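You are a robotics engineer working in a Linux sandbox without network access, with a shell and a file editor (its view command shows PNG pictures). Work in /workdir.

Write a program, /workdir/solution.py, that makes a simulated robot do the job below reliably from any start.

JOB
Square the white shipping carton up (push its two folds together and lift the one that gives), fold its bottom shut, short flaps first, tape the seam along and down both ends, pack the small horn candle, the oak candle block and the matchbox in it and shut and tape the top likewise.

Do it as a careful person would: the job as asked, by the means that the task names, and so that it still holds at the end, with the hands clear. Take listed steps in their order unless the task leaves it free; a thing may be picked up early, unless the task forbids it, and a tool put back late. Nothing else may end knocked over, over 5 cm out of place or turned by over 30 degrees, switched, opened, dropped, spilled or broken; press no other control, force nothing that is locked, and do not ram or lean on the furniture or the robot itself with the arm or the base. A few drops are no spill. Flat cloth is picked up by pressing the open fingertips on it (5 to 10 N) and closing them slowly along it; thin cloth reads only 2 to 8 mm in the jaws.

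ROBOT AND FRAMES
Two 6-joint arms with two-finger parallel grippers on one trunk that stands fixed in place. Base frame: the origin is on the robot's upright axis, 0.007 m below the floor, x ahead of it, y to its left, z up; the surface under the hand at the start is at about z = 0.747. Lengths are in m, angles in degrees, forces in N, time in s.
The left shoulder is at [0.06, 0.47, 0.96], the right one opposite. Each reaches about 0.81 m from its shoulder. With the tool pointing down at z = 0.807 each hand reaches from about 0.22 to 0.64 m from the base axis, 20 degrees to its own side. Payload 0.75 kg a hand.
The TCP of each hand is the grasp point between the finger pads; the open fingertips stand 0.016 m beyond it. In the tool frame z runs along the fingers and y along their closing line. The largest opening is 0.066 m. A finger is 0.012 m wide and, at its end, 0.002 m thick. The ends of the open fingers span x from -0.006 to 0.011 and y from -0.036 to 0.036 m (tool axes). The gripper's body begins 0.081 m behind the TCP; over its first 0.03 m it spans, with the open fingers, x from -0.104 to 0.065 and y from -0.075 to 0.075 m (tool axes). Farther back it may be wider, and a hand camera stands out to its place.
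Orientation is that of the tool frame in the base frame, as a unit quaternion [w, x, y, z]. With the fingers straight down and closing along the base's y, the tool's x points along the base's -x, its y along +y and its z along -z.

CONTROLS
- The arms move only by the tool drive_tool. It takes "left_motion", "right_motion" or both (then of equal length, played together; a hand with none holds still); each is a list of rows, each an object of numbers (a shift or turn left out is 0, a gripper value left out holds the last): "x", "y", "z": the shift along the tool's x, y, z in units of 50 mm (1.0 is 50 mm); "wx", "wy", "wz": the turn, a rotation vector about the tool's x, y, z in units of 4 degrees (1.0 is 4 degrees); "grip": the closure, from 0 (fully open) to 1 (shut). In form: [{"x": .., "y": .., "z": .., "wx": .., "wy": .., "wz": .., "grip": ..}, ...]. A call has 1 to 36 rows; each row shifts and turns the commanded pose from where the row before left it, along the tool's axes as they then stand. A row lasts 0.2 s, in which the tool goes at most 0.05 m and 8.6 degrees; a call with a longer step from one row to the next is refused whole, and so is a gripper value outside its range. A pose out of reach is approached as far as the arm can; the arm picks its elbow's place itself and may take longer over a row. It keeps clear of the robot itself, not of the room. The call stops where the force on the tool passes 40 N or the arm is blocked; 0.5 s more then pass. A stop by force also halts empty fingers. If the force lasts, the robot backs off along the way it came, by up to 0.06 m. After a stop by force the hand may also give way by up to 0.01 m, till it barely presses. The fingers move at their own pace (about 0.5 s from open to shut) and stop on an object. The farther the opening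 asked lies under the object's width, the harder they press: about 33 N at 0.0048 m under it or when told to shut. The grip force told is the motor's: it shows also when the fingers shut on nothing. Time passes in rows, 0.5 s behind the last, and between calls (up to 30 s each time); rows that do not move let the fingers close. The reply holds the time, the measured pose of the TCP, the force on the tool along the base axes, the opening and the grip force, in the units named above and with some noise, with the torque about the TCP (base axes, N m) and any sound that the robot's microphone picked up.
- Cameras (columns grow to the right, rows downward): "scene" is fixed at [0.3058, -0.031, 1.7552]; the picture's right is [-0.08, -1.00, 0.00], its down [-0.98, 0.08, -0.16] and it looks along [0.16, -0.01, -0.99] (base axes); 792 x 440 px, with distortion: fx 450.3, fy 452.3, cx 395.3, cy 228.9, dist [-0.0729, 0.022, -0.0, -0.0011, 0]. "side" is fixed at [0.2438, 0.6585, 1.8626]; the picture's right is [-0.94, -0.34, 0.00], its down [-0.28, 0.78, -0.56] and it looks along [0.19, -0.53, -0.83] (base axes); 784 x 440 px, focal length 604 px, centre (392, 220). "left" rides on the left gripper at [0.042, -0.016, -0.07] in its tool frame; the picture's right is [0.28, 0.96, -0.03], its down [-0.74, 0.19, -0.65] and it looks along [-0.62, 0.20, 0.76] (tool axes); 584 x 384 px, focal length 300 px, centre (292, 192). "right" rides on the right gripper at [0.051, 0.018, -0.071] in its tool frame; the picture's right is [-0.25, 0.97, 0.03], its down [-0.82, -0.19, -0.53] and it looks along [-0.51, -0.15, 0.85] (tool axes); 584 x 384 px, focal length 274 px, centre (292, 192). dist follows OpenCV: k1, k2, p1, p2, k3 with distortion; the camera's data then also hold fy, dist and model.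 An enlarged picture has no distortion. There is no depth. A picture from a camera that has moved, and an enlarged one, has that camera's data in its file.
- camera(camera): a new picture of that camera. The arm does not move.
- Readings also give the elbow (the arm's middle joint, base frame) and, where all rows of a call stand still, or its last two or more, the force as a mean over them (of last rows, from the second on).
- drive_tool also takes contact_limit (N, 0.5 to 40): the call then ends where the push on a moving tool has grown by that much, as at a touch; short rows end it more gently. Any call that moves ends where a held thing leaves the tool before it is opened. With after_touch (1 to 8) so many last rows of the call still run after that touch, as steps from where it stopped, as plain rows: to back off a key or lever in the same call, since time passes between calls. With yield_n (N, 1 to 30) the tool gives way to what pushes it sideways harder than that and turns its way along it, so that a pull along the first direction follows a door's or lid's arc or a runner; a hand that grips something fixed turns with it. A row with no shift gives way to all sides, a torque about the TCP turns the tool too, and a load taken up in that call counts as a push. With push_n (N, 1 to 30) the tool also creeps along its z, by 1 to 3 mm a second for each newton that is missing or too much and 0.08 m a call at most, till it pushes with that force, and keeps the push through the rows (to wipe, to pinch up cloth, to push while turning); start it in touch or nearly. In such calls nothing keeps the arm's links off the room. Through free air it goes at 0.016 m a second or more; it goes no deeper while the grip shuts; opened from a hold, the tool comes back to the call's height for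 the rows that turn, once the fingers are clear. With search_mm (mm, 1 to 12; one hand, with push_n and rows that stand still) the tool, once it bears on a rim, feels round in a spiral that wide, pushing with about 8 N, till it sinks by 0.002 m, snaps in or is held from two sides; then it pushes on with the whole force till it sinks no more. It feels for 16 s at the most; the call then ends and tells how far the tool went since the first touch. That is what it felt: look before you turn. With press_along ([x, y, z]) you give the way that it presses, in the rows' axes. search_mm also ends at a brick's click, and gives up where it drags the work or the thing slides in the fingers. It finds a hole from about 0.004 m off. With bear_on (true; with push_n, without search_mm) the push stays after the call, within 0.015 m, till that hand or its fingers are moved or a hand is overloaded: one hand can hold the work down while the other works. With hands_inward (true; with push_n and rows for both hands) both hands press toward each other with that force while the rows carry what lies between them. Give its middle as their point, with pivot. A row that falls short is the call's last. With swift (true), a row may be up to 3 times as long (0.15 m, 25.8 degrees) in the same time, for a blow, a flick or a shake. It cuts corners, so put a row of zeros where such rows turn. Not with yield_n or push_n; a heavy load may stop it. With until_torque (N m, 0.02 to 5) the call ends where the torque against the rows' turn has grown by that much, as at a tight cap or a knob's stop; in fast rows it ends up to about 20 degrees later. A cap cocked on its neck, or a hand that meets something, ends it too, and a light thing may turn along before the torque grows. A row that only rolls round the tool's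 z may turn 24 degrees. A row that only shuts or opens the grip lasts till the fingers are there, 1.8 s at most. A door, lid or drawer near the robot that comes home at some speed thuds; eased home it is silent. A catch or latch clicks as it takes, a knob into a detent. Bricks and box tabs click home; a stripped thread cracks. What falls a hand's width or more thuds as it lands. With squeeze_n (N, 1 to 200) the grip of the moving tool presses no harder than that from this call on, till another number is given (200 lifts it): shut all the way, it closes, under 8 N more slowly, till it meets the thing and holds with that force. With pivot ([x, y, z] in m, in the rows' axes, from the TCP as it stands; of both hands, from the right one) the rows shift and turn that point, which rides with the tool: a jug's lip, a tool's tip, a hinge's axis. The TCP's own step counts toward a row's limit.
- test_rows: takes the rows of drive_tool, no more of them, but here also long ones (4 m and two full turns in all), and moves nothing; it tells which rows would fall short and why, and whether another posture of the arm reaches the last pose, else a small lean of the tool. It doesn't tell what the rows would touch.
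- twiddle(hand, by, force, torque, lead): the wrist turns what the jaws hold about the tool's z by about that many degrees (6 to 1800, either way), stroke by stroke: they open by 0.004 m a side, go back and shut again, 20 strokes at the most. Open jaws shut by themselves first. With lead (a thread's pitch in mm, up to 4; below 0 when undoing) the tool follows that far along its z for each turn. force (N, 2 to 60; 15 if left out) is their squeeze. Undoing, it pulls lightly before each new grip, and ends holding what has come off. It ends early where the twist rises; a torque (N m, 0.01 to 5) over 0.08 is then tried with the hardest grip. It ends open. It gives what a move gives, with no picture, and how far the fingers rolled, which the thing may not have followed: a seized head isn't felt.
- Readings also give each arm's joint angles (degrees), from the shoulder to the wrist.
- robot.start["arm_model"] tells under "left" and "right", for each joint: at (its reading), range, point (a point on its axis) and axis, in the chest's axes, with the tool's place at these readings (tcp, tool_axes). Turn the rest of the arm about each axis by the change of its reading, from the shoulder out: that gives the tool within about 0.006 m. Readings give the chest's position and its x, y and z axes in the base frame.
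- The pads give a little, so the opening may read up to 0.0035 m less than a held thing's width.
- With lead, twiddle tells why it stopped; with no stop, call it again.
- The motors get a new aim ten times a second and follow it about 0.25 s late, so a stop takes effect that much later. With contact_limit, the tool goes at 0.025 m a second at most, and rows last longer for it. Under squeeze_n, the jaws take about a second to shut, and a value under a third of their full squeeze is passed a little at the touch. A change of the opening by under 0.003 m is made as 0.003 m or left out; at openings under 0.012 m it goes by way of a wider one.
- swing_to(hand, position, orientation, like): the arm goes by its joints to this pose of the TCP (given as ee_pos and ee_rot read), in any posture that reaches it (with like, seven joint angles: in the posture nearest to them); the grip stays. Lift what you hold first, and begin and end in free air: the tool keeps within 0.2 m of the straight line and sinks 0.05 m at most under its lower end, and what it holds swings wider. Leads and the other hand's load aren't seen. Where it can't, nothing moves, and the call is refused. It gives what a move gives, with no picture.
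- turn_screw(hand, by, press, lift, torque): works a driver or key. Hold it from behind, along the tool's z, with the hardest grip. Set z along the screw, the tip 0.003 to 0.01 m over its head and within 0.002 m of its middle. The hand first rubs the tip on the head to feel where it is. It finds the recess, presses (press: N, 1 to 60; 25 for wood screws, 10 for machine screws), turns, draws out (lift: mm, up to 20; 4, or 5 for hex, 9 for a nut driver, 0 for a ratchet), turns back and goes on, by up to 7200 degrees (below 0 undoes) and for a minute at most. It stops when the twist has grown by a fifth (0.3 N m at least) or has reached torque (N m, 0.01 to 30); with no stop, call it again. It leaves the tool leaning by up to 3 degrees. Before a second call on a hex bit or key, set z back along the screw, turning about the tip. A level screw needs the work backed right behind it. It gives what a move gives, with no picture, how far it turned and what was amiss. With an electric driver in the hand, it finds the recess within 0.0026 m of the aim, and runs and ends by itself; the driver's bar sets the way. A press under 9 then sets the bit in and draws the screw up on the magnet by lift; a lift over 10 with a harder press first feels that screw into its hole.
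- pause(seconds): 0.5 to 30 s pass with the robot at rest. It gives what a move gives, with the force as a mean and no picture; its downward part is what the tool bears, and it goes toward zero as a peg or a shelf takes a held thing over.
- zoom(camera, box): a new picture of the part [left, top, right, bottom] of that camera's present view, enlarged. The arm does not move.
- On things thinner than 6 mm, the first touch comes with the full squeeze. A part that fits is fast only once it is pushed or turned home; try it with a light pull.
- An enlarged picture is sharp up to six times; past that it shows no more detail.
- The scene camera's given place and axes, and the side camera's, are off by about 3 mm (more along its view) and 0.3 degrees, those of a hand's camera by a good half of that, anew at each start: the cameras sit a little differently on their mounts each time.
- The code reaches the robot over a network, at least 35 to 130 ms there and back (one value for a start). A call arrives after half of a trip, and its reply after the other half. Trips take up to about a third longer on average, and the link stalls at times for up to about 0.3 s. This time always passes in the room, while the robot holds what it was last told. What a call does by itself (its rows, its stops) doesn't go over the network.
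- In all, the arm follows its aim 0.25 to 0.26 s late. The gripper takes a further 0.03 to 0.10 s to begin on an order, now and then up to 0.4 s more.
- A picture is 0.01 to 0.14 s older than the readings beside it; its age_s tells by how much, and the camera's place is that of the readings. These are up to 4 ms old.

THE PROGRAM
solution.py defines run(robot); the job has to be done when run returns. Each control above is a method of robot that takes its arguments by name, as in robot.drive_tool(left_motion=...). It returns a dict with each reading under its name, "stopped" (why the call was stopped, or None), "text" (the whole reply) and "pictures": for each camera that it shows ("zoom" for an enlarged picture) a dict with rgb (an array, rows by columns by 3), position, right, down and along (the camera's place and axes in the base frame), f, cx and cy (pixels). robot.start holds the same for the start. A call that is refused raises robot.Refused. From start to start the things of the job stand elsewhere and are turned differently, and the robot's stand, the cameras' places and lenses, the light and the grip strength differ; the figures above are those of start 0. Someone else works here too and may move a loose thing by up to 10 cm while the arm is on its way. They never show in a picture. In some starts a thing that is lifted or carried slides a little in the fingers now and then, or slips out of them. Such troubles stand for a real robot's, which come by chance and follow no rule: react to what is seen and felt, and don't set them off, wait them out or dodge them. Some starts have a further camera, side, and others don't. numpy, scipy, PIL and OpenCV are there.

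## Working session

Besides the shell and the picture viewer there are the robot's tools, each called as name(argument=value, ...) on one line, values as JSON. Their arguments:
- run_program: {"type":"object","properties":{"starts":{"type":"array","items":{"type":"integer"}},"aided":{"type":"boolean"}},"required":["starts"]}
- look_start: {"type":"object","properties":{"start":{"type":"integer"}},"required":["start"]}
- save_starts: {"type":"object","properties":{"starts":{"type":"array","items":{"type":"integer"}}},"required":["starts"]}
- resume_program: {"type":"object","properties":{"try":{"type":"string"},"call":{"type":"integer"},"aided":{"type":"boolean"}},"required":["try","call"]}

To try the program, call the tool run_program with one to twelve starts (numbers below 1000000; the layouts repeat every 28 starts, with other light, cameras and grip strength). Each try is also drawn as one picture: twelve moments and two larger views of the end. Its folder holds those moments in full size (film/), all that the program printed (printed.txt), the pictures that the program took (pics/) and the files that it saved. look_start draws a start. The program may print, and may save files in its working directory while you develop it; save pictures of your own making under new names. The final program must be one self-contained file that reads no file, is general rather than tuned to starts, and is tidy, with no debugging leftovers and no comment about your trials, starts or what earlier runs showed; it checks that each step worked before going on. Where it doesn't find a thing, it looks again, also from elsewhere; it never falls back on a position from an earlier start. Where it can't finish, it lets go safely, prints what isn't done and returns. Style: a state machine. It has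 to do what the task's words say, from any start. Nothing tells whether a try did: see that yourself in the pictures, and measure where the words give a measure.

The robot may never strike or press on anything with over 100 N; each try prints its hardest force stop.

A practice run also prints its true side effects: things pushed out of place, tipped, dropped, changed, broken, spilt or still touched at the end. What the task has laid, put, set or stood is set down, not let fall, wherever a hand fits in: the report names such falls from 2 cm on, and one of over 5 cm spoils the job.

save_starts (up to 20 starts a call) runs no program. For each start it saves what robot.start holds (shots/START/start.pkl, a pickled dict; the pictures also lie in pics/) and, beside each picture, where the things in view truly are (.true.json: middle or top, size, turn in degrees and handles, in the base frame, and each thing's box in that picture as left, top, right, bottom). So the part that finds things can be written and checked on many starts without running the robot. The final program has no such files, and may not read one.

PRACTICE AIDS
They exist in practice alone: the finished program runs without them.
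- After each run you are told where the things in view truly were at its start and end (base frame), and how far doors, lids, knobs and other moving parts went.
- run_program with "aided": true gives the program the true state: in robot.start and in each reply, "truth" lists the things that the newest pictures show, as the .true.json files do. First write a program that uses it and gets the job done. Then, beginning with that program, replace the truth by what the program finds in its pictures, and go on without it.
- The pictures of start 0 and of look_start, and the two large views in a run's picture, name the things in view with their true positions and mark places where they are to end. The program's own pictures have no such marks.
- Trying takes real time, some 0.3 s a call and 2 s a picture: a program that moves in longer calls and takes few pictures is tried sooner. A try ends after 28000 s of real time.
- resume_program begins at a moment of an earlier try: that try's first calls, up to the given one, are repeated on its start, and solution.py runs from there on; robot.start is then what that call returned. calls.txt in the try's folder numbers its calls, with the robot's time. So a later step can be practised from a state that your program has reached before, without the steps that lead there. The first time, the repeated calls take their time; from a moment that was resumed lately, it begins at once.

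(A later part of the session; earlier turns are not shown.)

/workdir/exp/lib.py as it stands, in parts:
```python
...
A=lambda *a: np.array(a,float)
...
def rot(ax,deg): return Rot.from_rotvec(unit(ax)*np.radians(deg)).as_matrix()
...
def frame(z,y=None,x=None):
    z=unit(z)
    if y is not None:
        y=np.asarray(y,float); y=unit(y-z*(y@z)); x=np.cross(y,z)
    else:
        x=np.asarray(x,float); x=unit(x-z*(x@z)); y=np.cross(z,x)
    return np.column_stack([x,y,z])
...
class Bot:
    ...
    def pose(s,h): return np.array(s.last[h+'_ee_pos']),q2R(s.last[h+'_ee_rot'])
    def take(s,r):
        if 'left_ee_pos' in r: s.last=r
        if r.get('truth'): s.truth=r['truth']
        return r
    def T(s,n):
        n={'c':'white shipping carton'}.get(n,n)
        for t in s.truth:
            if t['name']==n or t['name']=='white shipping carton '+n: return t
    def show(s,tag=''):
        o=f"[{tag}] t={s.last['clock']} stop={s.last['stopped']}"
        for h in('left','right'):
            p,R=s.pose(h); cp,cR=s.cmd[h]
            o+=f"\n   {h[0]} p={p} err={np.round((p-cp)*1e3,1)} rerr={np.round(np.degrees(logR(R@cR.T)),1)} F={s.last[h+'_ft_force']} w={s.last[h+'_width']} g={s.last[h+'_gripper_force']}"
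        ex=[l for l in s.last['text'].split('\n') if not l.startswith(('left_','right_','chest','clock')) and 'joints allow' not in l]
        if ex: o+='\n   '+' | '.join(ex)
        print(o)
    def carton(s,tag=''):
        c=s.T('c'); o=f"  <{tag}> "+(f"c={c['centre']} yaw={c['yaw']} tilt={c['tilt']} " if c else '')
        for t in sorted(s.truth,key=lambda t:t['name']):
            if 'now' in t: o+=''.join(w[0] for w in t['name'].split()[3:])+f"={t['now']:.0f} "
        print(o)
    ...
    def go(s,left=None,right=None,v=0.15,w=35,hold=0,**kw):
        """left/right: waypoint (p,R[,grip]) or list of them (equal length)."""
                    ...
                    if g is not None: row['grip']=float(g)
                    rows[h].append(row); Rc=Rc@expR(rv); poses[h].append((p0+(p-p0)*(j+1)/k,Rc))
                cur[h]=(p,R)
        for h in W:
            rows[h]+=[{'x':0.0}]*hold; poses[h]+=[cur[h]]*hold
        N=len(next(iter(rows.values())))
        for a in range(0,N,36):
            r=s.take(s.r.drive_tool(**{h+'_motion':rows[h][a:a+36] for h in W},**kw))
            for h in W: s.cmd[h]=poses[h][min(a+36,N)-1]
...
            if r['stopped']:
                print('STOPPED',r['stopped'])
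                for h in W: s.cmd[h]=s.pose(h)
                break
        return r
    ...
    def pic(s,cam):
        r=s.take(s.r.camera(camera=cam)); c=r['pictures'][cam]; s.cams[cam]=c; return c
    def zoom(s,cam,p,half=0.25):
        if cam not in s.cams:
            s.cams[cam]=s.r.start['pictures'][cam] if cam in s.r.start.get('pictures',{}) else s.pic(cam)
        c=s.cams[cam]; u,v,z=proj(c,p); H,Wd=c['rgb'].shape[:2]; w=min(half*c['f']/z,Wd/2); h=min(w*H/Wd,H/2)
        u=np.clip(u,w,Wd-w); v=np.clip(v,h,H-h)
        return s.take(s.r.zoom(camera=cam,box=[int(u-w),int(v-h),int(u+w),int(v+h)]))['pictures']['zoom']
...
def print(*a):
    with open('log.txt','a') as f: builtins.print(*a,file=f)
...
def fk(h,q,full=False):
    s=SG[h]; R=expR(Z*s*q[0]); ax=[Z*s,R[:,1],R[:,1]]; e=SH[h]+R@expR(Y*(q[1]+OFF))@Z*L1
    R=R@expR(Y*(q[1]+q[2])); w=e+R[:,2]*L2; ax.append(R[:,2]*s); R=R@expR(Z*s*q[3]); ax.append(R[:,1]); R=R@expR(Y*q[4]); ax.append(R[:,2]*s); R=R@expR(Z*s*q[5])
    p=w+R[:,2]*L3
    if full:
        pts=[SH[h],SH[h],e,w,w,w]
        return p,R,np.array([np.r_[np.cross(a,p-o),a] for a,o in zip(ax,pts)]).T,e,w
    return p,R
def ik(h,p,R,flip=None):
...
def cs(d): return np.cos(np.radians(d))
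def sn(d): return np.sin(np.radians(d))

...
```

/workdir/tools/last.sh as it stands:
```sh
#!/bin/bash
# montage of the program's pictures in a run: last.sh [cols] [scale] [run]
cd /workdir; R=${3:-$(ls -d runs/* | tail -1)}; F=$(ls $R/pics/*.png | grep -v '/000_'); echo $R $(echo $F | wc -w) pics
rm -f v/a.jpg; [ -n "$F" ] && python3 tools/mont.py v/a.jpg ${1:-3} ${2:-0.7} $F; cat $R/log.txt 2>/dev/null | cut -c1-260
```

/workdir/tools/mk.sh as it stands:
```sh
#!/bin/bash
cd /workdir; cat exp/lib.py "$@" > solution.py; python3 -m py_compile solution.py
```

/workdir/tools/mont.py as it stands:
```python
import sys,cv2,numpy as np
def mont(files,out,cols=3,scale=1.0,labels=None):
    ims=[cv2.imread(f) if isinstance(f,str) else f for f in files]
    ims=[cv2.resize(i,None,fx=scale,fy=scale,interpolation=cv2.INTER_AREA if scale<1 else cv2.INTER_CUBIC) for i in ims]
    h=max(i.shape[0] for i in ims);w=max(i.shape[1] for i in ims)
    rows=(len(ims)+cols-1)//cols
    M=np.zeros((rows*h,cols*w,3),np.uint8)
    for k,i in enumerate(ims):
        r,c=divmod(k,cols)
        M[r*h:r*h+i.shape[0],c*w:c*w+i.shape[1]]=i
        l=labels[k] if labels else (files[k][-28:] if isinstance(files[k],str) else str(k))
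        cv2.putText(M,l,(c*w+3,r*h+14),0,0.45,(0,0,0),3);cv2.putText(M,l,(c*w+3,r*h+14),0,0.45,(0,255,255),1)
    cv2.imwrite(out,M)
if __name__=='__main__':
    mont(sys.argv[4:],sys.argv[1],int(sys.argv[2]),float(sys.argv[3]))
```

```bash
cd /workdir; tools/last.sh 3 0.8
```

```text
runs/006_start18 9 pics
[39.7877  4.6285 84.2003  0.0561 92.3157 39.5602] [39.8, 4.6, 0.0, 84.2, 0.1, 92.3, 39.6] [-0.0001 -0.0002  0.0002]
[52.6708 19.688  70.3764 -0.0612 91.3329 52.3263] [52.6, 19.7, 0.0, 70.3, 0.0, 91.3, 52.3] [0.0005 0.0001 0.0003]
{'name': 'red tape gun', 'centre': [0.467, -0.401, 0.763], 'size': [0.307, 0.125, 0.058], 'yaw': 52.0, 'tilt': 0, 'foot_top_z': [0.734, 0.792], 'handles': [[0.423, -0.485, 0.763]]}
[down] t=9.0 stop=None
   l p=[0.4455 0.098  0.7532] err=[0.6 0.2 3.3] rerr=[-0.1 -0.2  0. ] F=[-3.7, 2.3, 2.7] w=0.0529 g=0.1
   r p=[ 0.4259 -0.306   0.758 ] err=[2.7 9.6 7.1] rerr=[ 1.2 -0.6  0.6] F=[-1.5, 1.5, 6.3] w=0.0529 g=0.0
[10] t=15.1 stop=None
   l p=[0.4557 0.0823 0.7505] err=[ 10.8 -15.5   0.6] rerr=[ 1.1 -0.4  0.8] F=[-8.3, 14.2, 6.4] w=0.0529 g=0.2
   r p=[ 0.4251 -0.2979  0.7525] err=[ 1.9 17.7  1.6] rerr=[ 0.3  0.9 -1.1] F=[-14.5, -15.6, 12.4] w=0.0537 g=2.7
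  <> c=[0.442, -0.032, 0.736] yaw=-94.0 tilt=0 bbf=0 btf=0 bw=178 ftf=0 lbf=0 ltf=0 lw=2 rbf=-0 rtf=-0 rw=2 
[20] t=17.1 stop=stopped in row 7 (right hand): the force on the tool passed its limit at 40 N (the readings are from after the stop); the commanded pose is now the measured one
   l p=[0.4682 0.0831 0.7505] err=[ 23.3 -14.7   0.6] rerr=[ 1.7 -0.6  1.9] F=[0.8, 0.7, 2.0] w=0.0529 g=0.2
   r p=[ 0.4269 -0.2972  0.7524] err=[ 3.7 18.4  1.5] rerr=[-0.4  1.5 -1.4] F=[0.9, 1.2, 1.1] w=0.0532 g=0.6
   stops so far: 1, the hardest at 40 N | stopped in row 7 (right hand): the force on the tool passed its limit at 40 N (the readings are from after the stop); the commanded pose is now the measured one
  <> c=[0.445, -0.031, 0.736] yaw=-94.0 tilt=0 bbf=0 btf=0 bw=178 ftf=0 lbf=0 ltf=0 lw=2 rbf=-0 rtf=0 rw=2 
[30] t=20.2 stop=stopped in row 12 (right hand): the force on the tool passed its limit at 40 N (the readings are from after the stop); the commanded pose is now the measured one
   l p=[0.5065 0.0852 0.7515] err=[ 61.6 -12.6   1.6] rerr=[ 4.7 -1.2  5.1] F=[5.6, -3.9, 0.7] w=0.0532 g=0.6
   r p=[ 0.4445 -0.2945  0.7524] err=[21.3 21.1  1.5] rerr=[-2.2  2.5 -4.7] F=[1.8, 0.5, -0.2] w=0.0529 g=0.0
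   stops so far: 2, the hardest at 40 N | stopped in row 12 (right hand): the force on the tool passed its limit at 40 N (the readings are from after the stop); the commanded pose is now the measured one
  <> c=[0.476, -0.03, 0.736] yaw=-97.0 tilt=0 bbf=0 btf=0 bw=178 ftf=0 lbf=0 ltf=0 lw=2 rbf=-0 rtf=0 rw=2 
```

View /workdir/v/a.jpg

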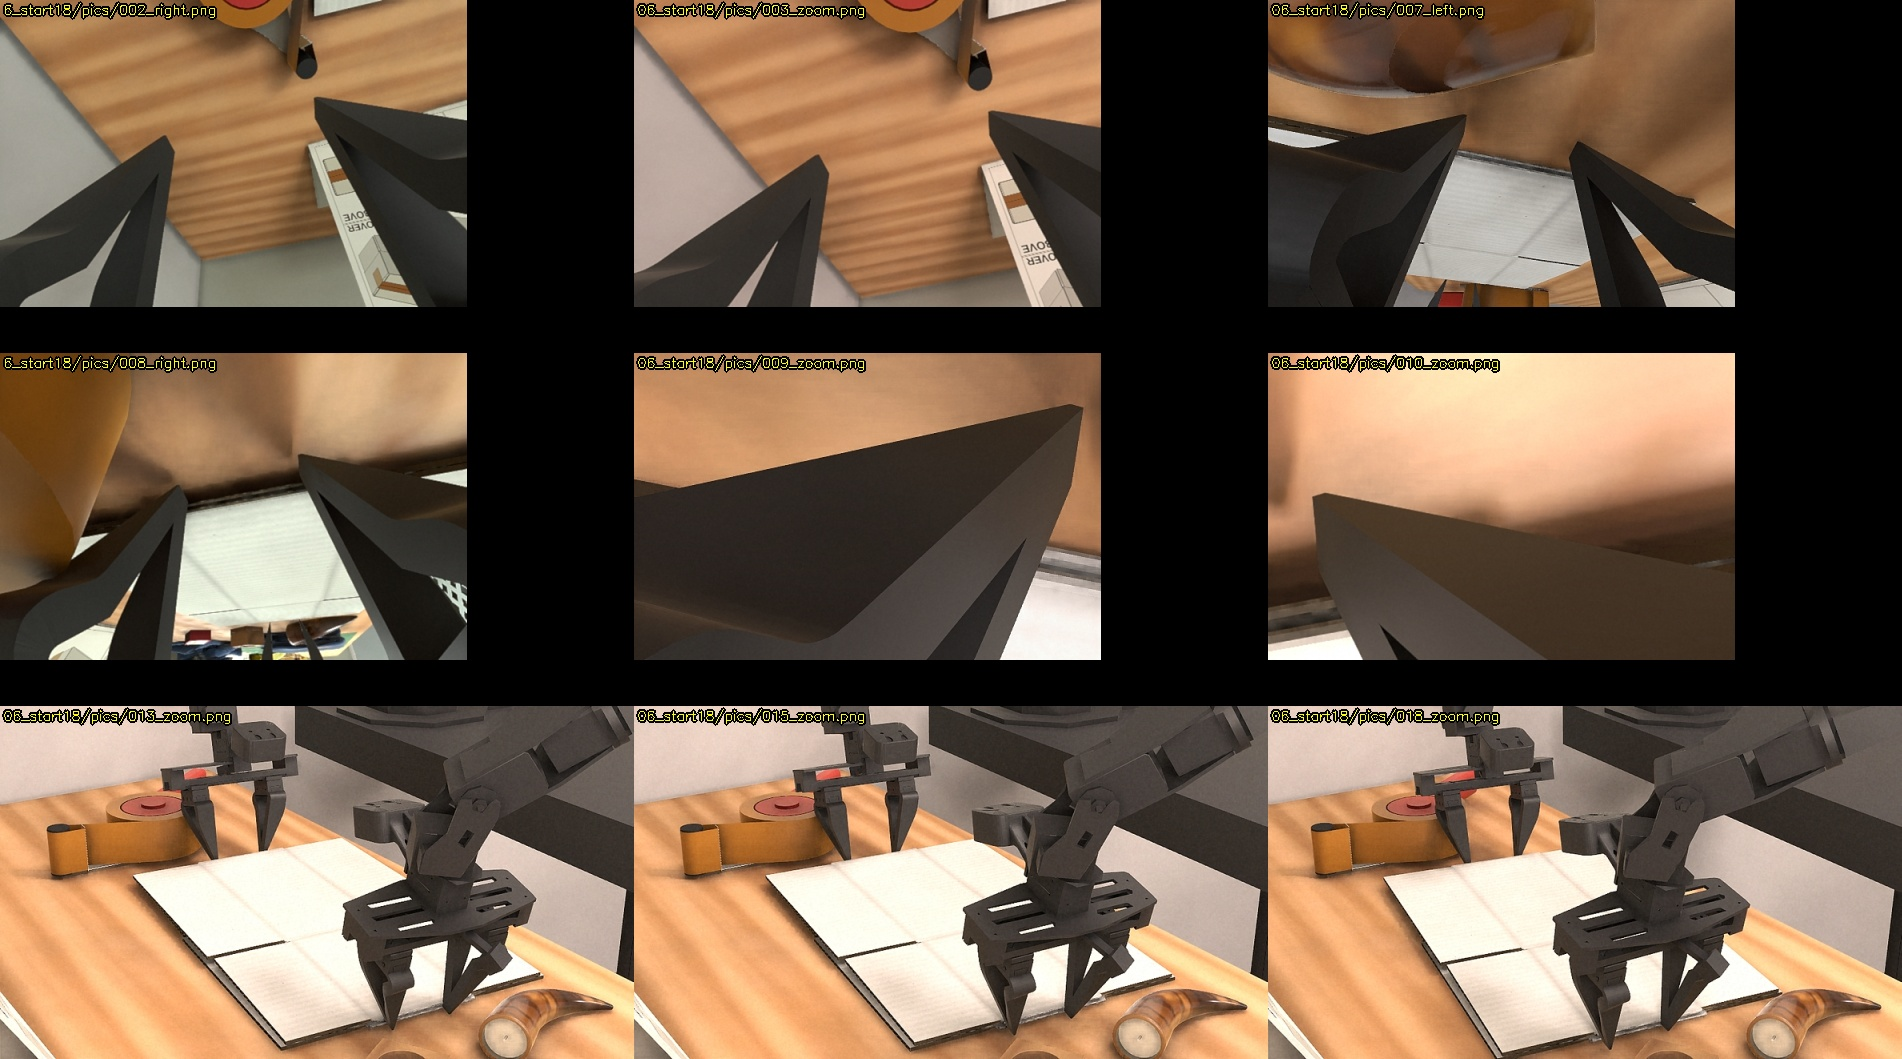

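```bash
cd /workdir; python3 - <<'E'
s=open('exp/lib.py').read()
s=s.replace("""            for h in W: s.cmd[h]=poses[h][min(a+36,N)-1]
""","""            for h in W: s.cmd[h]=poses[h][min(a+36,N)-1]
            if not r['stopped']:
                with open('joint.pkl','ab') as f: pickle.dump((dict(s.cmd),{k:v for k,v in r.items() if k not in('pictures','truth','text')}),f)
""")
s+='''
KJ=A(80,265,227,40,37,10)
def loaded(h,p,R,F,at=None):
    """commanded pose that makes the tool at (p,R) press with F"""
    q=ik(h,p,R); J=fk(h,q,True)[2]; tq=np.zeros(3) if at is None else np.cross(at-p,F)
    return fk(h,q+J.T@np.r_[F,tq]/KJ)
'''
open('exp/lib.py','w').write(s)
E
cat > exp/e4.py <<'E'
def run(robot):
    b=Bot(robot)
    for tl,tr in[(35,0),(22,10),(40,-12)]:
        b.pic('scene')
        c=b.T('c'); zt=c['foot_top_z'][0]; yaw=np.radians(c['yaw']); u=A(np.cos(yaw),np.sin(yaw),0); a=np.cross(Z,u)
        C=A(*c['centre'][:2],zt); Lf=C-u*.11; H=C+u*.11
        RL=frame(-Z*cs(tl)+u*sn(tl),x=-u); RR=frame(-Z*cs(tr)-u*sn(tr),x=u)
        def tip(p,R,g=None): return (p-R@A(-.006,0,.016),R,g)
        hl=.012*sn(tl); hr=max(0,.012*sn(tr))
        b.go(left=tip(Lf-u*.015+Z*.06,RL,.2),right=tip(H+u*.165+Z*.06,RR,.2))
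        b.go(left=tip(Lf-u*.015+Z*(hl+.002),RL),right=tip(H+u*.17+Z*(hr+.004),RR),v=.08); b.show('down')
        pl=tip(Lf+Z*(hl+.002),RL)[0]; pr=tip(H+u*.15+Z*(hr+.004),RR)[0]
        for F,dz in[(6,0),(10,.006),(14,.012),(20,.016),(26,.02),(30,.025)]:
            r=b.go(left=loaded('left',pl,RL,u*F),right=loaded('right',pr+Z*dz,RR,-u*F),v=.04)
            print(F,dz,(b.pose('left')[0]-pl)*1e3,(b.pose('right')[0]-pr)*1e3,b.last['left_ft_force'],b.last['right_ft_force']); b.carton()
            if r['stopped'] or b.T('left wall')['now']>6: break
        b.zoom('scene',C+u*.07+Z*.05,.3);b.zoom('scene',Lf,.06); b.pic('right')
        if b.T('left wall')['now']>6: break
        b.go(left=(pl,RL),right=(pr,RR),v=.05)
        b.go(left=(pl-u*.02+Z*.04,RL),right=(pr+u*.03+Z*.04,RR))
E
tools/mk.sh exp/e4.py
```

```text
(no output)
```

run_program(starts=[24], aided=true)

```text
start 24: the program ran to its end; ended at 24 s after 24 calls; force stops 0; side effects: order box right is still touched; order box back is still touched; order box left is still touched; picture: runs/007_start24/film.png
truly, at the start (base frame, m): white shipping carton middle [0.414, -0.097, 0.75], turned -93.0 degrees; small horn candle middle [0.376, 0.108, 0.763], turned 106.0 degrees; white shipping carton inside top [0.37, -0.095, 0.827], turned -93.0 degrees; oak candle block middle [0.568, 0.101, 0.766], turned -91.0 degrees; matchbox middle [0.583, 0.008, 0.76], turned -83.0 degrees; white shipping carton back wall middle [0.408, -0.247, 0.759], turned to 178.0 degrees (shut 90.0, open 0.0); white shipping carton back bottom flap middle [0.319, -0.243, 0.759], turned to 0.0 degrees (shut 90.0, open 0.0); white shipping carton back top flap middle [0.497, -0.251, 0.759], turned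 to 0.0 degrees (shut 90.0, open 0.0); white shipping carton right top flap middle [0.491, -0.286, 0.753], turned to -0.0 degrees (shut 90.0, open 0.0); white shipping carton front bottom flap middle [0.326, -0.093, 0.75], turned to 0.0 degrees (shut 90.0, open 0.0); white shipping carton left wall middle [0.416, -0.062, 0.757], turned to 2.0 degrees (shut 90.0, open 0.0); white shipping carton front top flap middle [0.503, -0.101, 0.75], turned to 0.0 degrees (shut 90.0, open 0.0); white shipping carton left bottom flap middle [0.331, -0.058, 0.757], turned to 0.0 degrees (shut 90.0, open 0.0); white shipping carton left top flap middle [0.501, -0.066, 0.757], turned to 0.0 degrees (shut 90.0, open 0.0); red tape gun middle [0.574, -0.507, 0.778], turned 46.0 degrees; folded blue t-shirt middle [0.425, 0.295, 0.78], turned -86.0 degrees
truly, at the end (base frame, m): white shipping carton middle [0.416, -0.098, 0.75], turned -93.0 degrees; small horn candle middle [0.376, 0.108, 0.763], turned 106.0 degrees; white shipping carton inside top [0.371, -0.096, 0.827], turned -93.0 degrees; oak candle block middle [0.568, 0.101, 0.766], turned -91.0 degrees; matchbox middle [0.583, 0.008, 0.76], turned -83.0 degrees; white shipping carton left wall middle [0.418, -0.063, 0.763], turned to 6.8 degrees (shut 90.0, open 0.0); white shipping carton right wall middle [0.406, -0.283, 0.759], turned to 6.8 degrees (shut 90.0, open 0.0); white shipping carton left bottom flap middle [0.333, -0.058, 0.763], turned to 0.0 degrees (shut 90.0, open 0.0); white shipping carton back wall middle [0.408, -0.247, 0.772], turned to 173.2 degrees (shut 90.0, open 0.0); white shipping carton left top flap middle [0.503, -0.067, 0.763], turned to 0.0 degrees (shut 90.0, open 0.0); white shipping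 carton right bottom flap middle [0.321, -0.278, 0.759], turned to -0.1 degrees (shut 90.0, open 0.0); white shipping carton right top flap middle [0.491, -0.287, 0.759], turned to -0.1 degrees (shut 90.0, open 0.0); white shipping carton front bottom flap middle [0.327, -0.093, 0.75], turned to 0.0 degrees (shut 90.0, open 0.0); white shipping carton back bottom flap middle [0.319, -0.242, 0.772], turned to 0.1 degrees (shut 90.0, open 0.0); white shipping carton front top flap middle [0.505, -0.103, 0.75], turned to 0.0 degrees (shut 90.0, open 0.0); white shipping carton back top flap middle [0.496, -0.252, 0.772], turned to 0.1 degrees (shut 90.0, open 0.0)
truly, parts that move: white shipping carton back wall turns from 90 (shut) to 0 (open) degrees: 178 at the start, 173.2 to 178 on the way, 173.2 at the end; white shipping carton back bottom flap turns from 90 (shut) to 0 (open) degrees: 0 at the start, 0 to 0.1 on the way, 0.1 at the end; white shipping carton back top flap turns from 90 (shut) to 0 (open) degrees: 0 at the start, 0 to 0.1 on the way, 0.1 at the end; white shipping carton right top flap turns from 90 (shut) to 0 (open) degrees: -0 at the start, -0.1 to -0 on the way, -0.1 at the end; white shipping carton front bottom flap turns from 90 (shut) to 0 (open) degrees: 0 at the start, 0 to 0 on the way, 0 at the end; white shipping carton left wall turns from 90 (shut) to 0 (open) degrees: 2 at the start, 2 to 6.8 on the way, 6.8 at the end; white shipping carton front top flap turns from 90 (shut) to 0 (open) degrees: 0 at the start, 0 to 0 on the way, 0 at the end; white shipping carton left bottom flap turns from 90 (shut) to 0 (open) degrees: 0 at the start, 0 to 0 on the way, 0 at the end
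```

```bash
cd /workdir; tools/last.sh 3 0.7
```

```text
runs/007_start24 8 pics
[down] t=5.4 stop=None
   l p=[0.4186 0.0409 0.7783] err=[-2.7 -1.  10.8] rerr=[-0.8  0.5 -0.5] F=[-14.8, 16.1, 18.1] w=0.0542 g=4.2
   r p=[ 0.404  -0.3776  0.7738] err=[5.  5.  4.8] rerr=[ 0.6 -0.6  0. ] F=[1.4, 1.4, 3.1] w=0.0528 g=0.1
6 0 [ 6.8055 -0.5221 11.2521] [1.0214 7.7355 2.8   ] [-5.6, 14.1, 10.3] [-2.9, -5.5, 4.7]
  <> c=[0.415, -0.095, 0.75] yaw=-93.0 tilt=0 bbf=0 btf=0 bw=178 fbf=0 ftf=0 lbf=0 ltf=0 lw=2 rtf=-0 
10 0.006 [ 5.0055 -2.1221 11.4521] [-1.0786  6.3355  3.1   ] [-3.0, 14.2, 8.1] [-4.3, -8.9, -1.8]
  <> c=[0.415, -0.096, 0.75] yaw=-93.0 tilt=0 bbf=0 btf=0 bw=178 fbf=0 ftf=0 lbf=0 ltf=0 lw=2 rtf=-0 
14 0.012 [ 4.8055 -3.3221 11.9521] [-0.4786  6.3355  6.6   ] [-1.9, 17.1, 9.8] [1.4, -11.7, -7.7]
  <> c=[0.415, -0.097, 0.751] yaw=-93.0 tilt=1 bbf=0 btf=0 bw=178 fbf=0 ftf=0 lbf=0 ltf=0 lw=2 rtf=-0 
20 0.016 [ 4.5055 -3.4221 12.1521] [ 0.0214  6.5355 10.3   ] [-7.6, 29.8, 10.1] [-0.7, -18.6, -6.6]
  <> c=[0.415, -0.097, 0.753] yaw=-93.0 tilt=1 bbf=0 btf=0 bw=178 fbf=0 ftf=0 lbf=0 ltf=0 lw=2 rtf=-0 
26 0.02 [ 4.5055 -3.5221 12.2521] [ 2.0214  6.8355 15.6   ] [-0.3, 32.1, 10.4] [4.8, -25.0, -5.2]
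  <> c=[0.416, -0.097, 0.754] yaw=-93.0 tilt=2 bbf=0 btf=0 bw=178 fbf=0 ftf=0 lbf=0 ltf=0 lw=2 rtf=-0 
STOPPED stopped in row 1 (left hand): the arm was blocked (hand on something outside); the commanded pose is now the measured one
30 0.025 [ 5.1055 -3.4221 11.9521] [ 1.5214  6.2355 15.4   ] [-1.8, 2.1, 0.9] [-0.9, 0.0, -0.1]
  <> c=[0.415, -0.097, 0.754] yaw=-93.0 tilt=2 bbf=0 btf=0 bw=178 fbf=0 ftf=0 lbf=0 ltf=0 lw=2 rtf=-0 
[down] t=17.7 stop=None
   l p=[0.4258 0.0372 0.7758] err=[ 2.7 -2.2  7.7] rerr=[-0.5 -0.7  0.5] F=[2.6, -1.2, 3.6] w=0.0528 g=0.0
   r p=[ 0.4024 -0.3837  0.7736] err=[1.5 1.6 3.8] rerr=[ 0.1 -0.8  0.2] F=[0.4, 1.7, 4.1] w=0.0528 g=0.1
   stops so far: 1
6 0 [ 1.6382 -2.6902  8.0174] [-3.438   4.319   1.4012] [-9.3, 15.8, 7.3] [-8.1, -6.6, 3.1]
  <> c=[0.416, -0.097, 0.75] yaw=-93.0 tilt=0 bbf=0 btf=0 bw=178 fbf=0 ftf=0 lbf=0 ltf=0 lw=2 rbf=-0 rtf=-0 rw=2 
10 0.006 [ 1.7382 -3.0902  8.2174] [-4.438   4.619   2.6012] [-1.1, 12.0, 5.9] [-3.9, -9.4, -3.5]
  <> c=[0.415, -0.097, 0.751] yaw=-93.0 tilt=0 bbf=0 btf=0 bw=178 fbf=0 ftf=0 lbf=0 ltf=0 lw=2 rbf=-0 rtf=-0 rw=2 
14 0.012 [ 1.9382 -3.3902  8.1174] [-4.038   4.819   7.0012] [-4.1, 20.0, 8.6] [0.8, -12.2, -7.1]
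  <> c=[0.416, -0.097, 0.751] yaw=-93.0 tilt=0 bbf=0 btf=0 bw=177 fbf=0 ftf=0 lbf=0 ltf=0 lw=3 rbf=-0 rtf=-0 rw=3 
20 0.016 [ 2.2382 -4.3902  8.6174] [-3.438   5.019  12.5012] [-4.4, 26.1, 7.1] [0.1, -19.2, -6.4]
  <> c=[0.416, -0.098, 0.75] yaw=-93.0 tilt=0 bbf=0 btf=0 bw=173 fbf=0 ftf=0 lbf=0 ltf=0 lw=7 rbf=-0 rtf=-0 rw=7 
```

View /workdir/v/a.jpg

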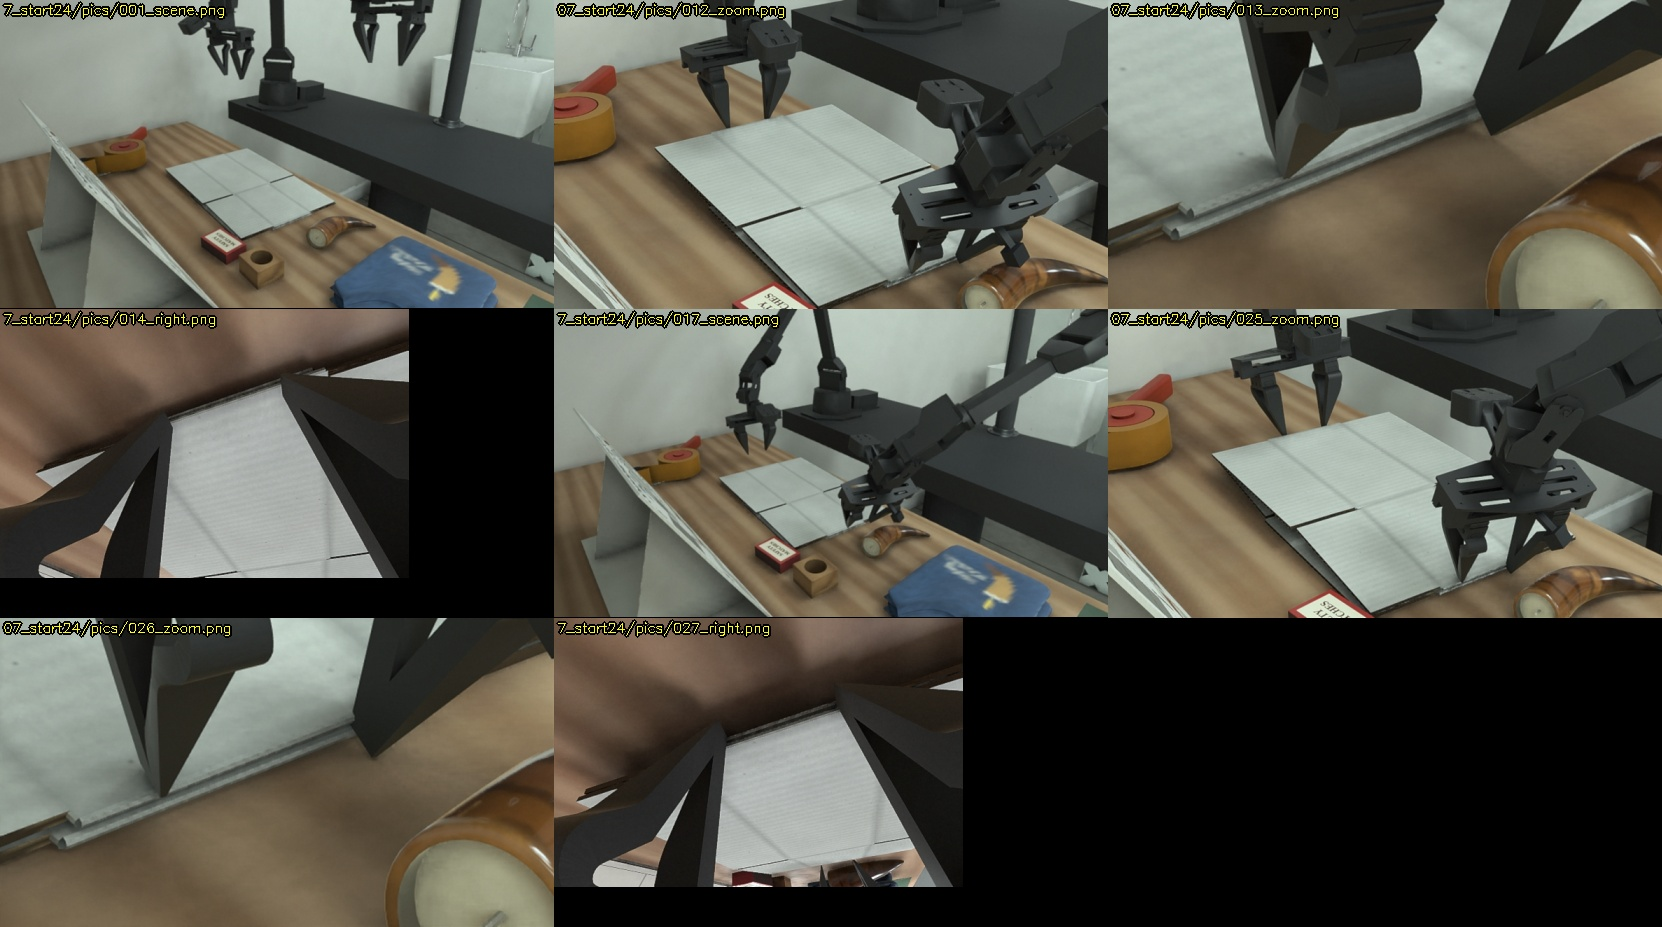

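```bash
cd /workdir
cat >> exp/lib.py <<'E'
def loadall(f):
    o=[]
    with open(f,'rb') as f:
        while 1:
            try: o.append(pickle.load(f))
            except EOFError: return o
def resumed(robot,run):
    import glob
    b=Bot(robot); L=loadall(glob.glob(f'/workdir/runs/{run:03d}_*/joint.pkl')[0])
    L=[e for e in L if e[1]['clock']<=b.last['clock']+.05]; b.cmd=dict(L[-1][0]); b.pic('scene'); b.show('resumed'); return b
def cframe(b):
    c=b.T('c'); yaw=np.radians(c['yaw']); u=A(np.cos(yaw),np.sin(yaw),0); return A(*c['centre'])-Z*.002,u,np.cross(Z,u)
E
cat > exp/e5.py <<'E'
def run(robot):
    b=resumed(robot,7)
    C,u,a=cframe(b); Lf=C-u*.11; H=C+u*.11+Z*.0035
    pl,RL=b.pose('left'); pr,RR=b.pose('right')
    arc=lambda t: H+.15*(u*cs(t)+Z*sn(t))
    off=RR.T@(pr-arc(6.8))
    for th,F in[(12,12),(20,8),(35,5),(50,4),(70,3),(90,3)]:
        R=rot(a,min(th-7,25))@RR
        r=b.go(left=loaded('left',pl,RL,u*F),right=loaded('right',arc(th)+R@off+Z*.003,R,-u*F),v=.05)
        print(th,(b.pose('left')[0]-pl)*1e3,(b.pose('right')[0]-arc(th)-R@off)*1e3,b.last['left_ft_force'],b.last['right_ft_force']); b.carton()
    b.zoom('scene',C+u*.07+Z*.05,.3)
    b.go(right=(arc(60)+R@off,R),v=.05); b.carton('rel 60')
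    b.take(robot.pause(seconds=3)); b.carton('3s')
    b.zoom('scene',C+u*.07+Z*.05,.3)
E
tools/mk.sh exp/e5.py; tail -3 runs/007_start24/calls.txt
```

```text
22 23.2 s zoom
23 23.4 s zoom
24 23.6 s camera
```

resume_program(try="007_start24", call=24, aided=true)

```text
start 24: the program ran to its end; ended at 39 s after 11 calls; force stops 0; side effects: order box back is still touched; order box left is still touched; picture: runs/008_start24/film.png
truly, at the start (base frame, m): white shipping carton middle [0.414, -0.097, 0.75], turned -93.0 degrees; small horn candle middle [0.376, 0.108, 0.763], turned 106.0 degrees; white shipping carton inside top [0.37, -0.095, 0.827], turned -93.0 degrees; oak candle block middle [0.568, 0.101, 0.766], turned -91.0 degrees; matchbox middle [0.583, 0.008, 0.76], turned -83.0 degrees; white shipping carton back wall middle [0.408, -0.247, 0.759], turned to 178.0 degrees (shut 90.0, open 0.0); white shipping carton back bottom flap middle [0.319, -0.243, 0.759], turned to 0.0 degrees (shut 90.0, open 0.0); white shipping carton back top flap middle [0.497, -0.251, 0.759], turned to 0.0 degrees (shut 90.0, open 0.0); white shipping carton right top flap middle [0.491, -0.286, 0.753], turned to -0.0 degrees (shut 90.0, open 0.0); white shipping carton front bottom flap middle [0.326, -0.093, 0.75], turned to 0.0 degrees (shut 90.0, open 0.0); white shipping carton left wall middle [0.416, -0.062, 0.757], turned to 2.0 degrees (shut 90.0, open 0.0); white shipping carton front top flap middle [0.503, -0.101, 0.75], turned to 0.0 degrees (shut 90.0, open 0.0); white shipping carton left bottom flap middle [0.331, -0.058, 0.757], turned to 0.0 degrees (shut 90.0, open 0.0); white shipping carton left top flap middle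 [0.501, -0.066, 0.757], turned to 0.0 degrees (shut 90.0, open 0.0); red tape gun middle [0.574, -0.507, 0.778], turned 46.0 degrees; folded blue t-shirt middle [0.425, 0.295, 0.78], turned -86.0 degrees
truly, at the end (base frame, m): white shipping carton middle [0.432, -0.1, 0.75], turned -93.0 degrees; small horn candle middle [0.376, 0.108, 0.763], turned 106.0 degrees; white shipping carton inside top [0.387, -0.097, 0.827], turned -93.0 degrees; oak candle block middle [0.568, 0.101, 0.766], turned -91.0 degrees; matchbox middle [0.596, 0.011, 0.76], turned -85.0 degrees; white shipping carton left wall middle [0.436, -0.029, 0.816], turned to 56.7 degrees (shut 90.0, open 0.0); white shipping carton left bottom flap middle [0.351, -0.025, 0.816], turned to 0.0 degrees (shut 90.0, open 0.0); white shipping carton right wall middle [0.423, -0.252, 0.814], turned to 56.7 degrees (shut 90.0, open 0.0); white shipping carton left top flap middle [0.52, -0.034, 0.816], turned to 0.0 degrees (shut 90.0, open 0.0); white shipping carton back wall middle [0.427, -0.182, 0.88], turned to 123.3 degrees (shut 90.0, open 0.0); white shipping carton right bottom flap middle [0.338, -0.247, 0.814], turned to -0.1 degrees (shut 90.0, open 0.0); white shipping carton right top flap middle [0.508, -0.257, 0.814], turned to -0.1 degrees (shut 90.0, open 0.0); white shipping carton back bottom flap middle [0.338, -0.177, 0.879], turned to 0.1 degrees (shut 90.0, open 0.0); white shipping carton front bottom flap middle [0.343, -0.095, 0.75], turned to 0.0 degrees (shut 90.0, open 0.0); white shipping carton back top flap middle [0.516, -0.187, 0.879], turned to 0.1 degrees (shut 90.0, open 0.0); white shipping carton front top flap middle [0.52, -0.105, 0.751], turned to 0.4 degrees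 (shut 90.0, open 0.0)
truly, parts that move: white shipping carton back wall turns from 90 (shut) to 0 (open) degrees: 178 at the start, 101.2 to 178 on the way, 123.3 at the end; white shipping carton back bottom flap turns from 90 (shut) to 0 (open) degrees: 0 at the start, 0 to 0.1 on the way, 0.1 at the end; white shipping carton back top flap turns from 90 (shut) to 0 (open) degrees: 0 at the start, 0 to 0.1 on the way, 0.1 at the end; white shipping carton right top flap turns from 90 (shut) to 0 (open) degrees: -0 at the start, -0.1 to -0 on the way, -0.1 at the end; white shipping carton front bottom flap turns from 90 (shut) to 0 (open) degrees: 0 at the start, 0 to 0 on the way, 0 at the end; white shipping carton left wall turns from 90 (shut) to 0 (open) degrees: 2 at the start, 2 to 78.8 on the way, 56.7 at the end; white shipping carton front top flap turns from 90 (shut) to 0 (open) degrees: 0 at the start, 0 to 0.4 on the way, 0.4 at the end; white shipping carton left bottom flap turns from 90 (shut) to 0 (open) degrees: 0 at the start, 0 to 0 on the way, 0 at the end
```

```bash
cd /workdir; tools/last.sh 3 0.7
```

```text
runs/008_start24 4 pics
[resumed] t=23.6 stop=None
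   l p=[0.4245 0.0199 0.7768] err=[38.1 46.  -8.2] rerr=[ 3.1 -0.2  2.7] F=[-5.6, 26.8, 8.0] w=0.0536 g=2.0
   r p=[ 0.3986 -0.3604  0.7822] err=[  1.8 -31.6  -8. ] rerr=[-2.   0.9 -1.2] F=[0.1, -17.9, -6.1] w=0.0528 g=0.1
   taken
12 [ 2.5 -0.3  0. ] [ 0.6419 -0.9087  1.3722] [3.7, 11.4, 1.7] [5.8, -13.4, -2.0]
  <> c=[0.419, -0.099, 0.75] yaw=-93.0 tilt=0 bbf=0 btf=0 bw=167 fbf=0 ftf=0 lbf=0 ltf=0 lw=13 rbf=-0 rtf=-0 rw=13 
20 [ 2.7 -0.3 -0.2] [ 1.5287 -1.2758  1.6904] [7.0, 4.7, 0.1] [5.6, -10.0, -1.6]
  <> c=[0.42, -0.099, 0.75] yaw=-92.0 tilt=0 bbf=0 btf=0 bw=158 fbf=0 ftf=0 lbf=0 ltf=0 lw=22 rbf=-0 rtf=-0 rw=22 
35 [4.1 1.1 0.7] [1.302  0.2498 1.2295] [3.2, 3.5, 2.1] [6.9, -4.6, -1.0]
  <> c=[0.421, -0.1, 0.75] yaw=-92.0 tilt=0 bbf=0 btf=0 bw=142 fbf=0 ftf=0 lbf=0 ltf=0 lw=38 rbf=-0 rtf=-0 rw=38 
50 [5.1 1.2 1.9] [-0.1825 -3.8686 -2.3407] [8.7, -3.0, 3.1] [-0.6, -5.0, -5.0]
  <> c=[0.421, -0.101, 0.75] yaw=-93.0 tilt=0 bbf=0 btf=0 bw=129 fbf=0 ftf=0 lbf=0 ltf=0 lw=51 rbf=-0 rtf=-0 rw=51 
70 [5.9 3.2 2.3] [ 1.3564 -7.3219 -2.1879] [0.3, 4.5, 3.0] [-1.0, -7.2, -4.0]
  <> c=[0.422, -0.103, 0.75] yaw=-93.0 tilt=0 bbf=0 btf=0 bw=110 fbf=0 ftf=0 lbf=0 ltf=0 lw=70 rbf=-0 rtf=-0 rw=70 
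90 [23.1 14.2  9.7] [  7.0714 -20.1546   0.566 ] [-1.3, 21.4, 14.9] [-7.7, -16.7, 7.0]
  <> c=[0.438, -0.09, 0.75] yaw=-94.0 tilt=0 bbf=0 btf=0 bw=102 fbf=0 ftf=0 lbf=0 ltf=0 lw=78 rbf=-0 rtf=-0 rw=78 
  <rel 60> c=[0.432, -0.1, 0.75] yaw=-93.0 tilt=0 bbf=0 btf=0 bw=123 fbf=0 ftf=0 lbf=0 ltf=0 lw=57 rbf=-0 rtf=-0 rw=57 
  <3s> c=[0.432, -0.1, 0.75] yaw=-93.0 tilt=0 bbf=0 btf=0 bw=123 fbf=0 ftf=0 lbf=0 ltf=0 lw=57 rbf=-0 rtf=-0 rw=57 
```

View /workdir/v/a.jpg

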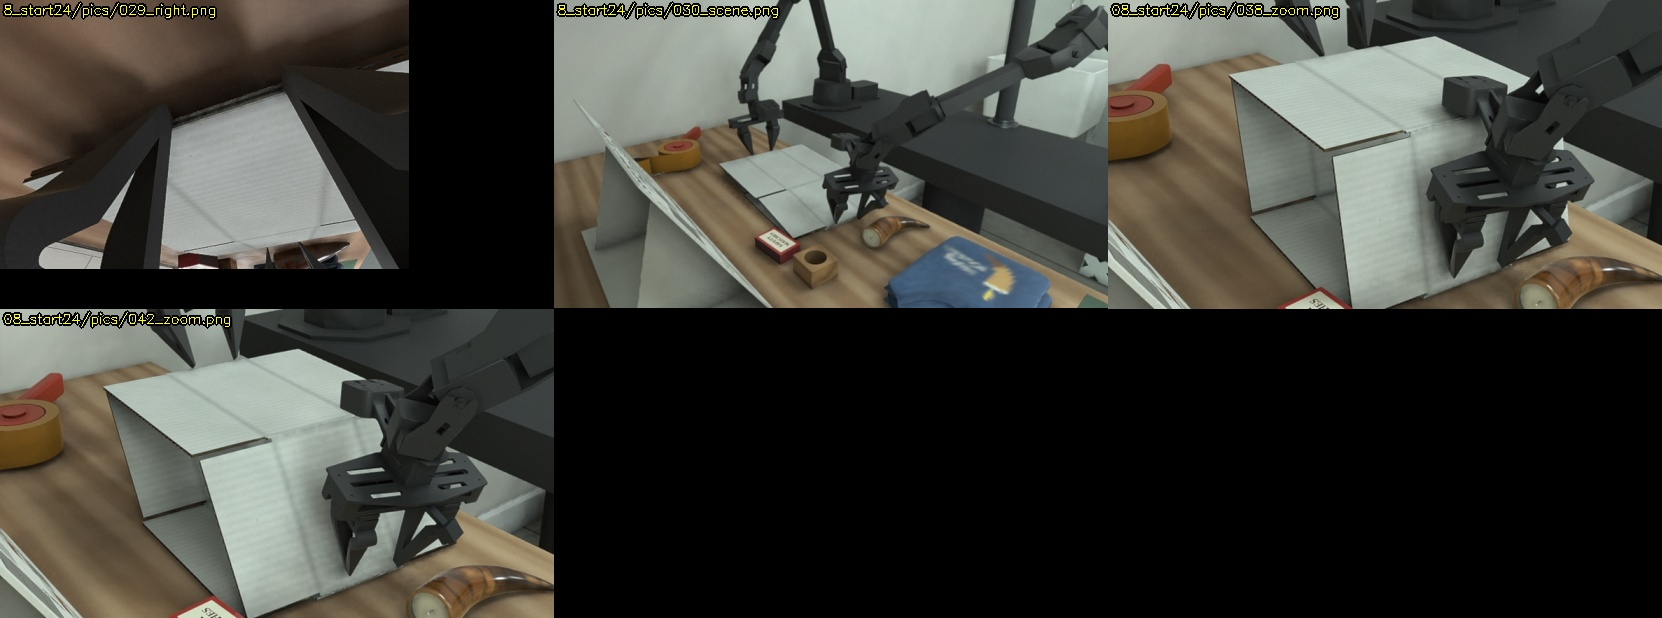

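```bash
cd /workdir; cat > exp/e6.py <<'E'
def run(robot):
    b=resumed(robot,8)
    C,u,a=cframe(b)
    pr,R=b.cmd['right']
    for k in range(1,5):
        b.go(right=(pr+(u*.02-Z*.008)*k,R),v=.05); b.carton(k)
    b.go(right=(pr+u*.08+Z*.08,R,1)); b.carton('free')
    b.take(robot.pause(seconds=10)); b.carton('10s')
    b.zoom('scene',C+u*.07+Z*.05,.3)
    f=b.T('back top flap'); P=A(*f['pivot'])+u*.06
    R=frame(-Z,x=u)
    def tip(p,R,g=None): return (p-R@A(0,0,.016),R,g)
    # short flap of the right wall: push it inward
    f=b.T('right top flap'); P=A(*f['pivot']); th=b.T('right wall')['now']; n=-u*sn(th)+Z*cs(th); print(f)
    f=b.T('left top flap'); P=A(*f['pivot']); n=-n; print(f)
    pl,RL=b.cmd['left']; b.go(left=(pl-u*.12+Z*.1,RL))
    R=frame(-Z,x=u)
    arc=lambda t,r=.05: P+r*(a*cs(t)+n*sn(t))
    b.go(right=[tip(arc(-20)+Z*.14,R),tip(arc(-20),R)])
    for t in(0,20,40):
        b.go(right=tip(arc(t),R),v=.05); b.carton(t)
    b.zoom('scene',C+u*.07+Z*.05,.3)
    b.go(right=tip(arc(-20),R),v=.05); b.carton('rel')
    for t in(20,40,60,75,90):
        b.go(right=tip(arc(t),R),v=.05); b.carton(t)
    b.zoom('scene',C+u*.07+Z*.05,.3); b.show()
    b.go(right=[tip(arc(t),R) for t in(60,30,-20)],v=.05); b.carton('rel')
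    b.take(robot.pause(seconds=10)); b.carton('10s')
    b.zoom('scene',C+u*.07+Z*.05,.3)
E
tools/mk.sh exp/e6.py; tail -1 runs/008_start24/calls.txt
```

```text
35 39.4 s zoom
```

resume_program(try="008_start24", call=35, aided=true)

```text
start 24: the program ran to its end; ended at 87 s after 24 calls; force stops 0; side effects: none; picture: runs/009_start24/film.png
truly, at the start (base frame, m): white shipping carton middle [0.414, -0.097, 0.75], turned -93.0 degrees; small horn candle middle [0.376, 0.108, 0.763], turned 106.0 degrees; white shipping carton inside top [0.37, -0.095, 0.827], turned -93.0 degrees; oak candle block middle [0.568, 0.101, 0.766], turned -91.0 degrees; matchbox middle [0.583, 0.008, 0.76], turned -83.0 degrees; white shipping carton back wall middle [0.408, -0.247, 0.759], turned to 178.0 degrees (shut 90.0, open 0.0); white shipping carton back bottom flap middle [0.319, -0.243, 0.759], turned to 0.0 degrees (shut 90.0, open 0.0); white shipping carton back top flap middle [0.497, -0.251, 0.759], turned to 0.0 degrees (shut 90.0, open 0.0); white shipping carton right top flap middle [0.491, -0.286, 0.753], turned to -0.0 degrees (shut 90.0, open 0.0); white shipping carton front bottom flap middle [0.326, -0.093, 0.75], turned to 0.0 degrees (shut 90.0, open 0.0); white shipping carton left wall middle [0.416, -0.062, 0.757], turned to 2.0 degrees (shut 90.0, open 0.0); white shipping carton front top flap middle [0.503, -0.101, 0.75], turned to 0.0 degrees (shut 90.0, open 0.0); white shipping carton left bottom flap middle [0.331, -0.058, 0.757], turned to 0.0 degrees (shut 90.0, open 0.0); white shipping carton left top flap middle [0.501, -0.066, 0.757], turned to 0.0 degrees (shut 90.0, open 0.0); red tape gun middle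 [0.574, -0.507, 0.778], turned 46.0 degrees; folded blue t-shirt middle [0.425, 0.295, 0.78], turned -86.0 degrees
truly, at the end (base frame, m): white shipping carton middle [0.431, -0.099, 0.75], turned -93.0 degrees; small horn candle middle [0.376, 0.108, 0.763], turned 106.0 degrees; white shipping carton inside top [0.387, -0.097, 0.827], turned -93.0 degrees; oak candle block middle [0.568, 0.101, 0.766], turned -91.0 degrees; matchbox middle [0.596, 0.011, 0.76], turned -85.0 degrees; white shipping carton left top flap middle [0.518, -0.062, 0.786], turned to 0.0 degrees (shut 90.0, open 0.0); folded blue t-shirt middle [0.425, 0.295, 0.78], turned -86.0 degrees; white shipping carton back top flap middle [0.512, -0.24, 0.817], turned to 0.1 degrees (shut 90.0, open 0.0); white shipping carton left wall middle [0.434, -0.057, 0.786], turned to 25.0 degrees (shut 90.0, open 0.0); folded blue t-shirt middle [0.435, 0.299, 0.759], turned -89.0 degrees; white shipping carton back wall middle [0.423, -0.235, 0.818], turned to 155.0 degrees (shut 90.0, open 0.0); white shipping carton front top flap middle [0.52, -0.105, 0.751], turned to 0.4 degrees (shut 90.0, open 0.0); white shipping carton left bottom flap middle [0.349, -0.052, 0.786], turned to 0.0 degrees (shut 90.0, open 0.0); white shipping carton right top flap middle [0.506, -0.283, 0.782], turned to -0.1 degrees (shut 90.0, open 0.0); white shipping carton back bottom flap middle [0.335, -0.23, 0.818], turned to 0.1 degrees (shut 90.0, open 0.0); white shipping carton right wall middle [0.421, -0.278, 0.782], turned to 25.0 degrees (shut 90.0, open 0.0)
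truly, parts that move: white shipping carton back wall turns from 90 (shut) to 0 (open) degrees: 178 at the start, 101.2 to 178 on the way, 155 at the end; white shipping carton back bottom flap turns from 90 (shut) to 0 (open) degrees: 0 at the start, 0 to 0.1 on the way, 0.1 at the end; white shipping carton back top flap turns from 90 (shut) to 0 (open) degrees: 0 at the start, 0 to 0.1 on the way, 0.1 at the end; white shipping carton right top flap turns from 90 (shut) to 0 (open) degrees: -0 at the start, -0.1 to -0 on the way, -0.1 at the end; white shipping carton front bottom flap turns from 90 (shut) to 0 (open) degrees: 0 at the start, 0 to 0 on the way, 0 at the end; white shipping carton left wall turns from 90 (shut) to 0 (open) degrees: 2 at the start, 2 to 78.8 on the way, 25 at the end; white shipping carton front top flap turns from 90 (shut) to 0 (open) degrees: 0 at the start, 0 to 0.4 on the way, 0.4 at the end; white shipping carton left bottom flap turns from 90 (shut) to 0 (open) degrees: 0 at the start, 0 to 0 on the way, 0 at the end
```

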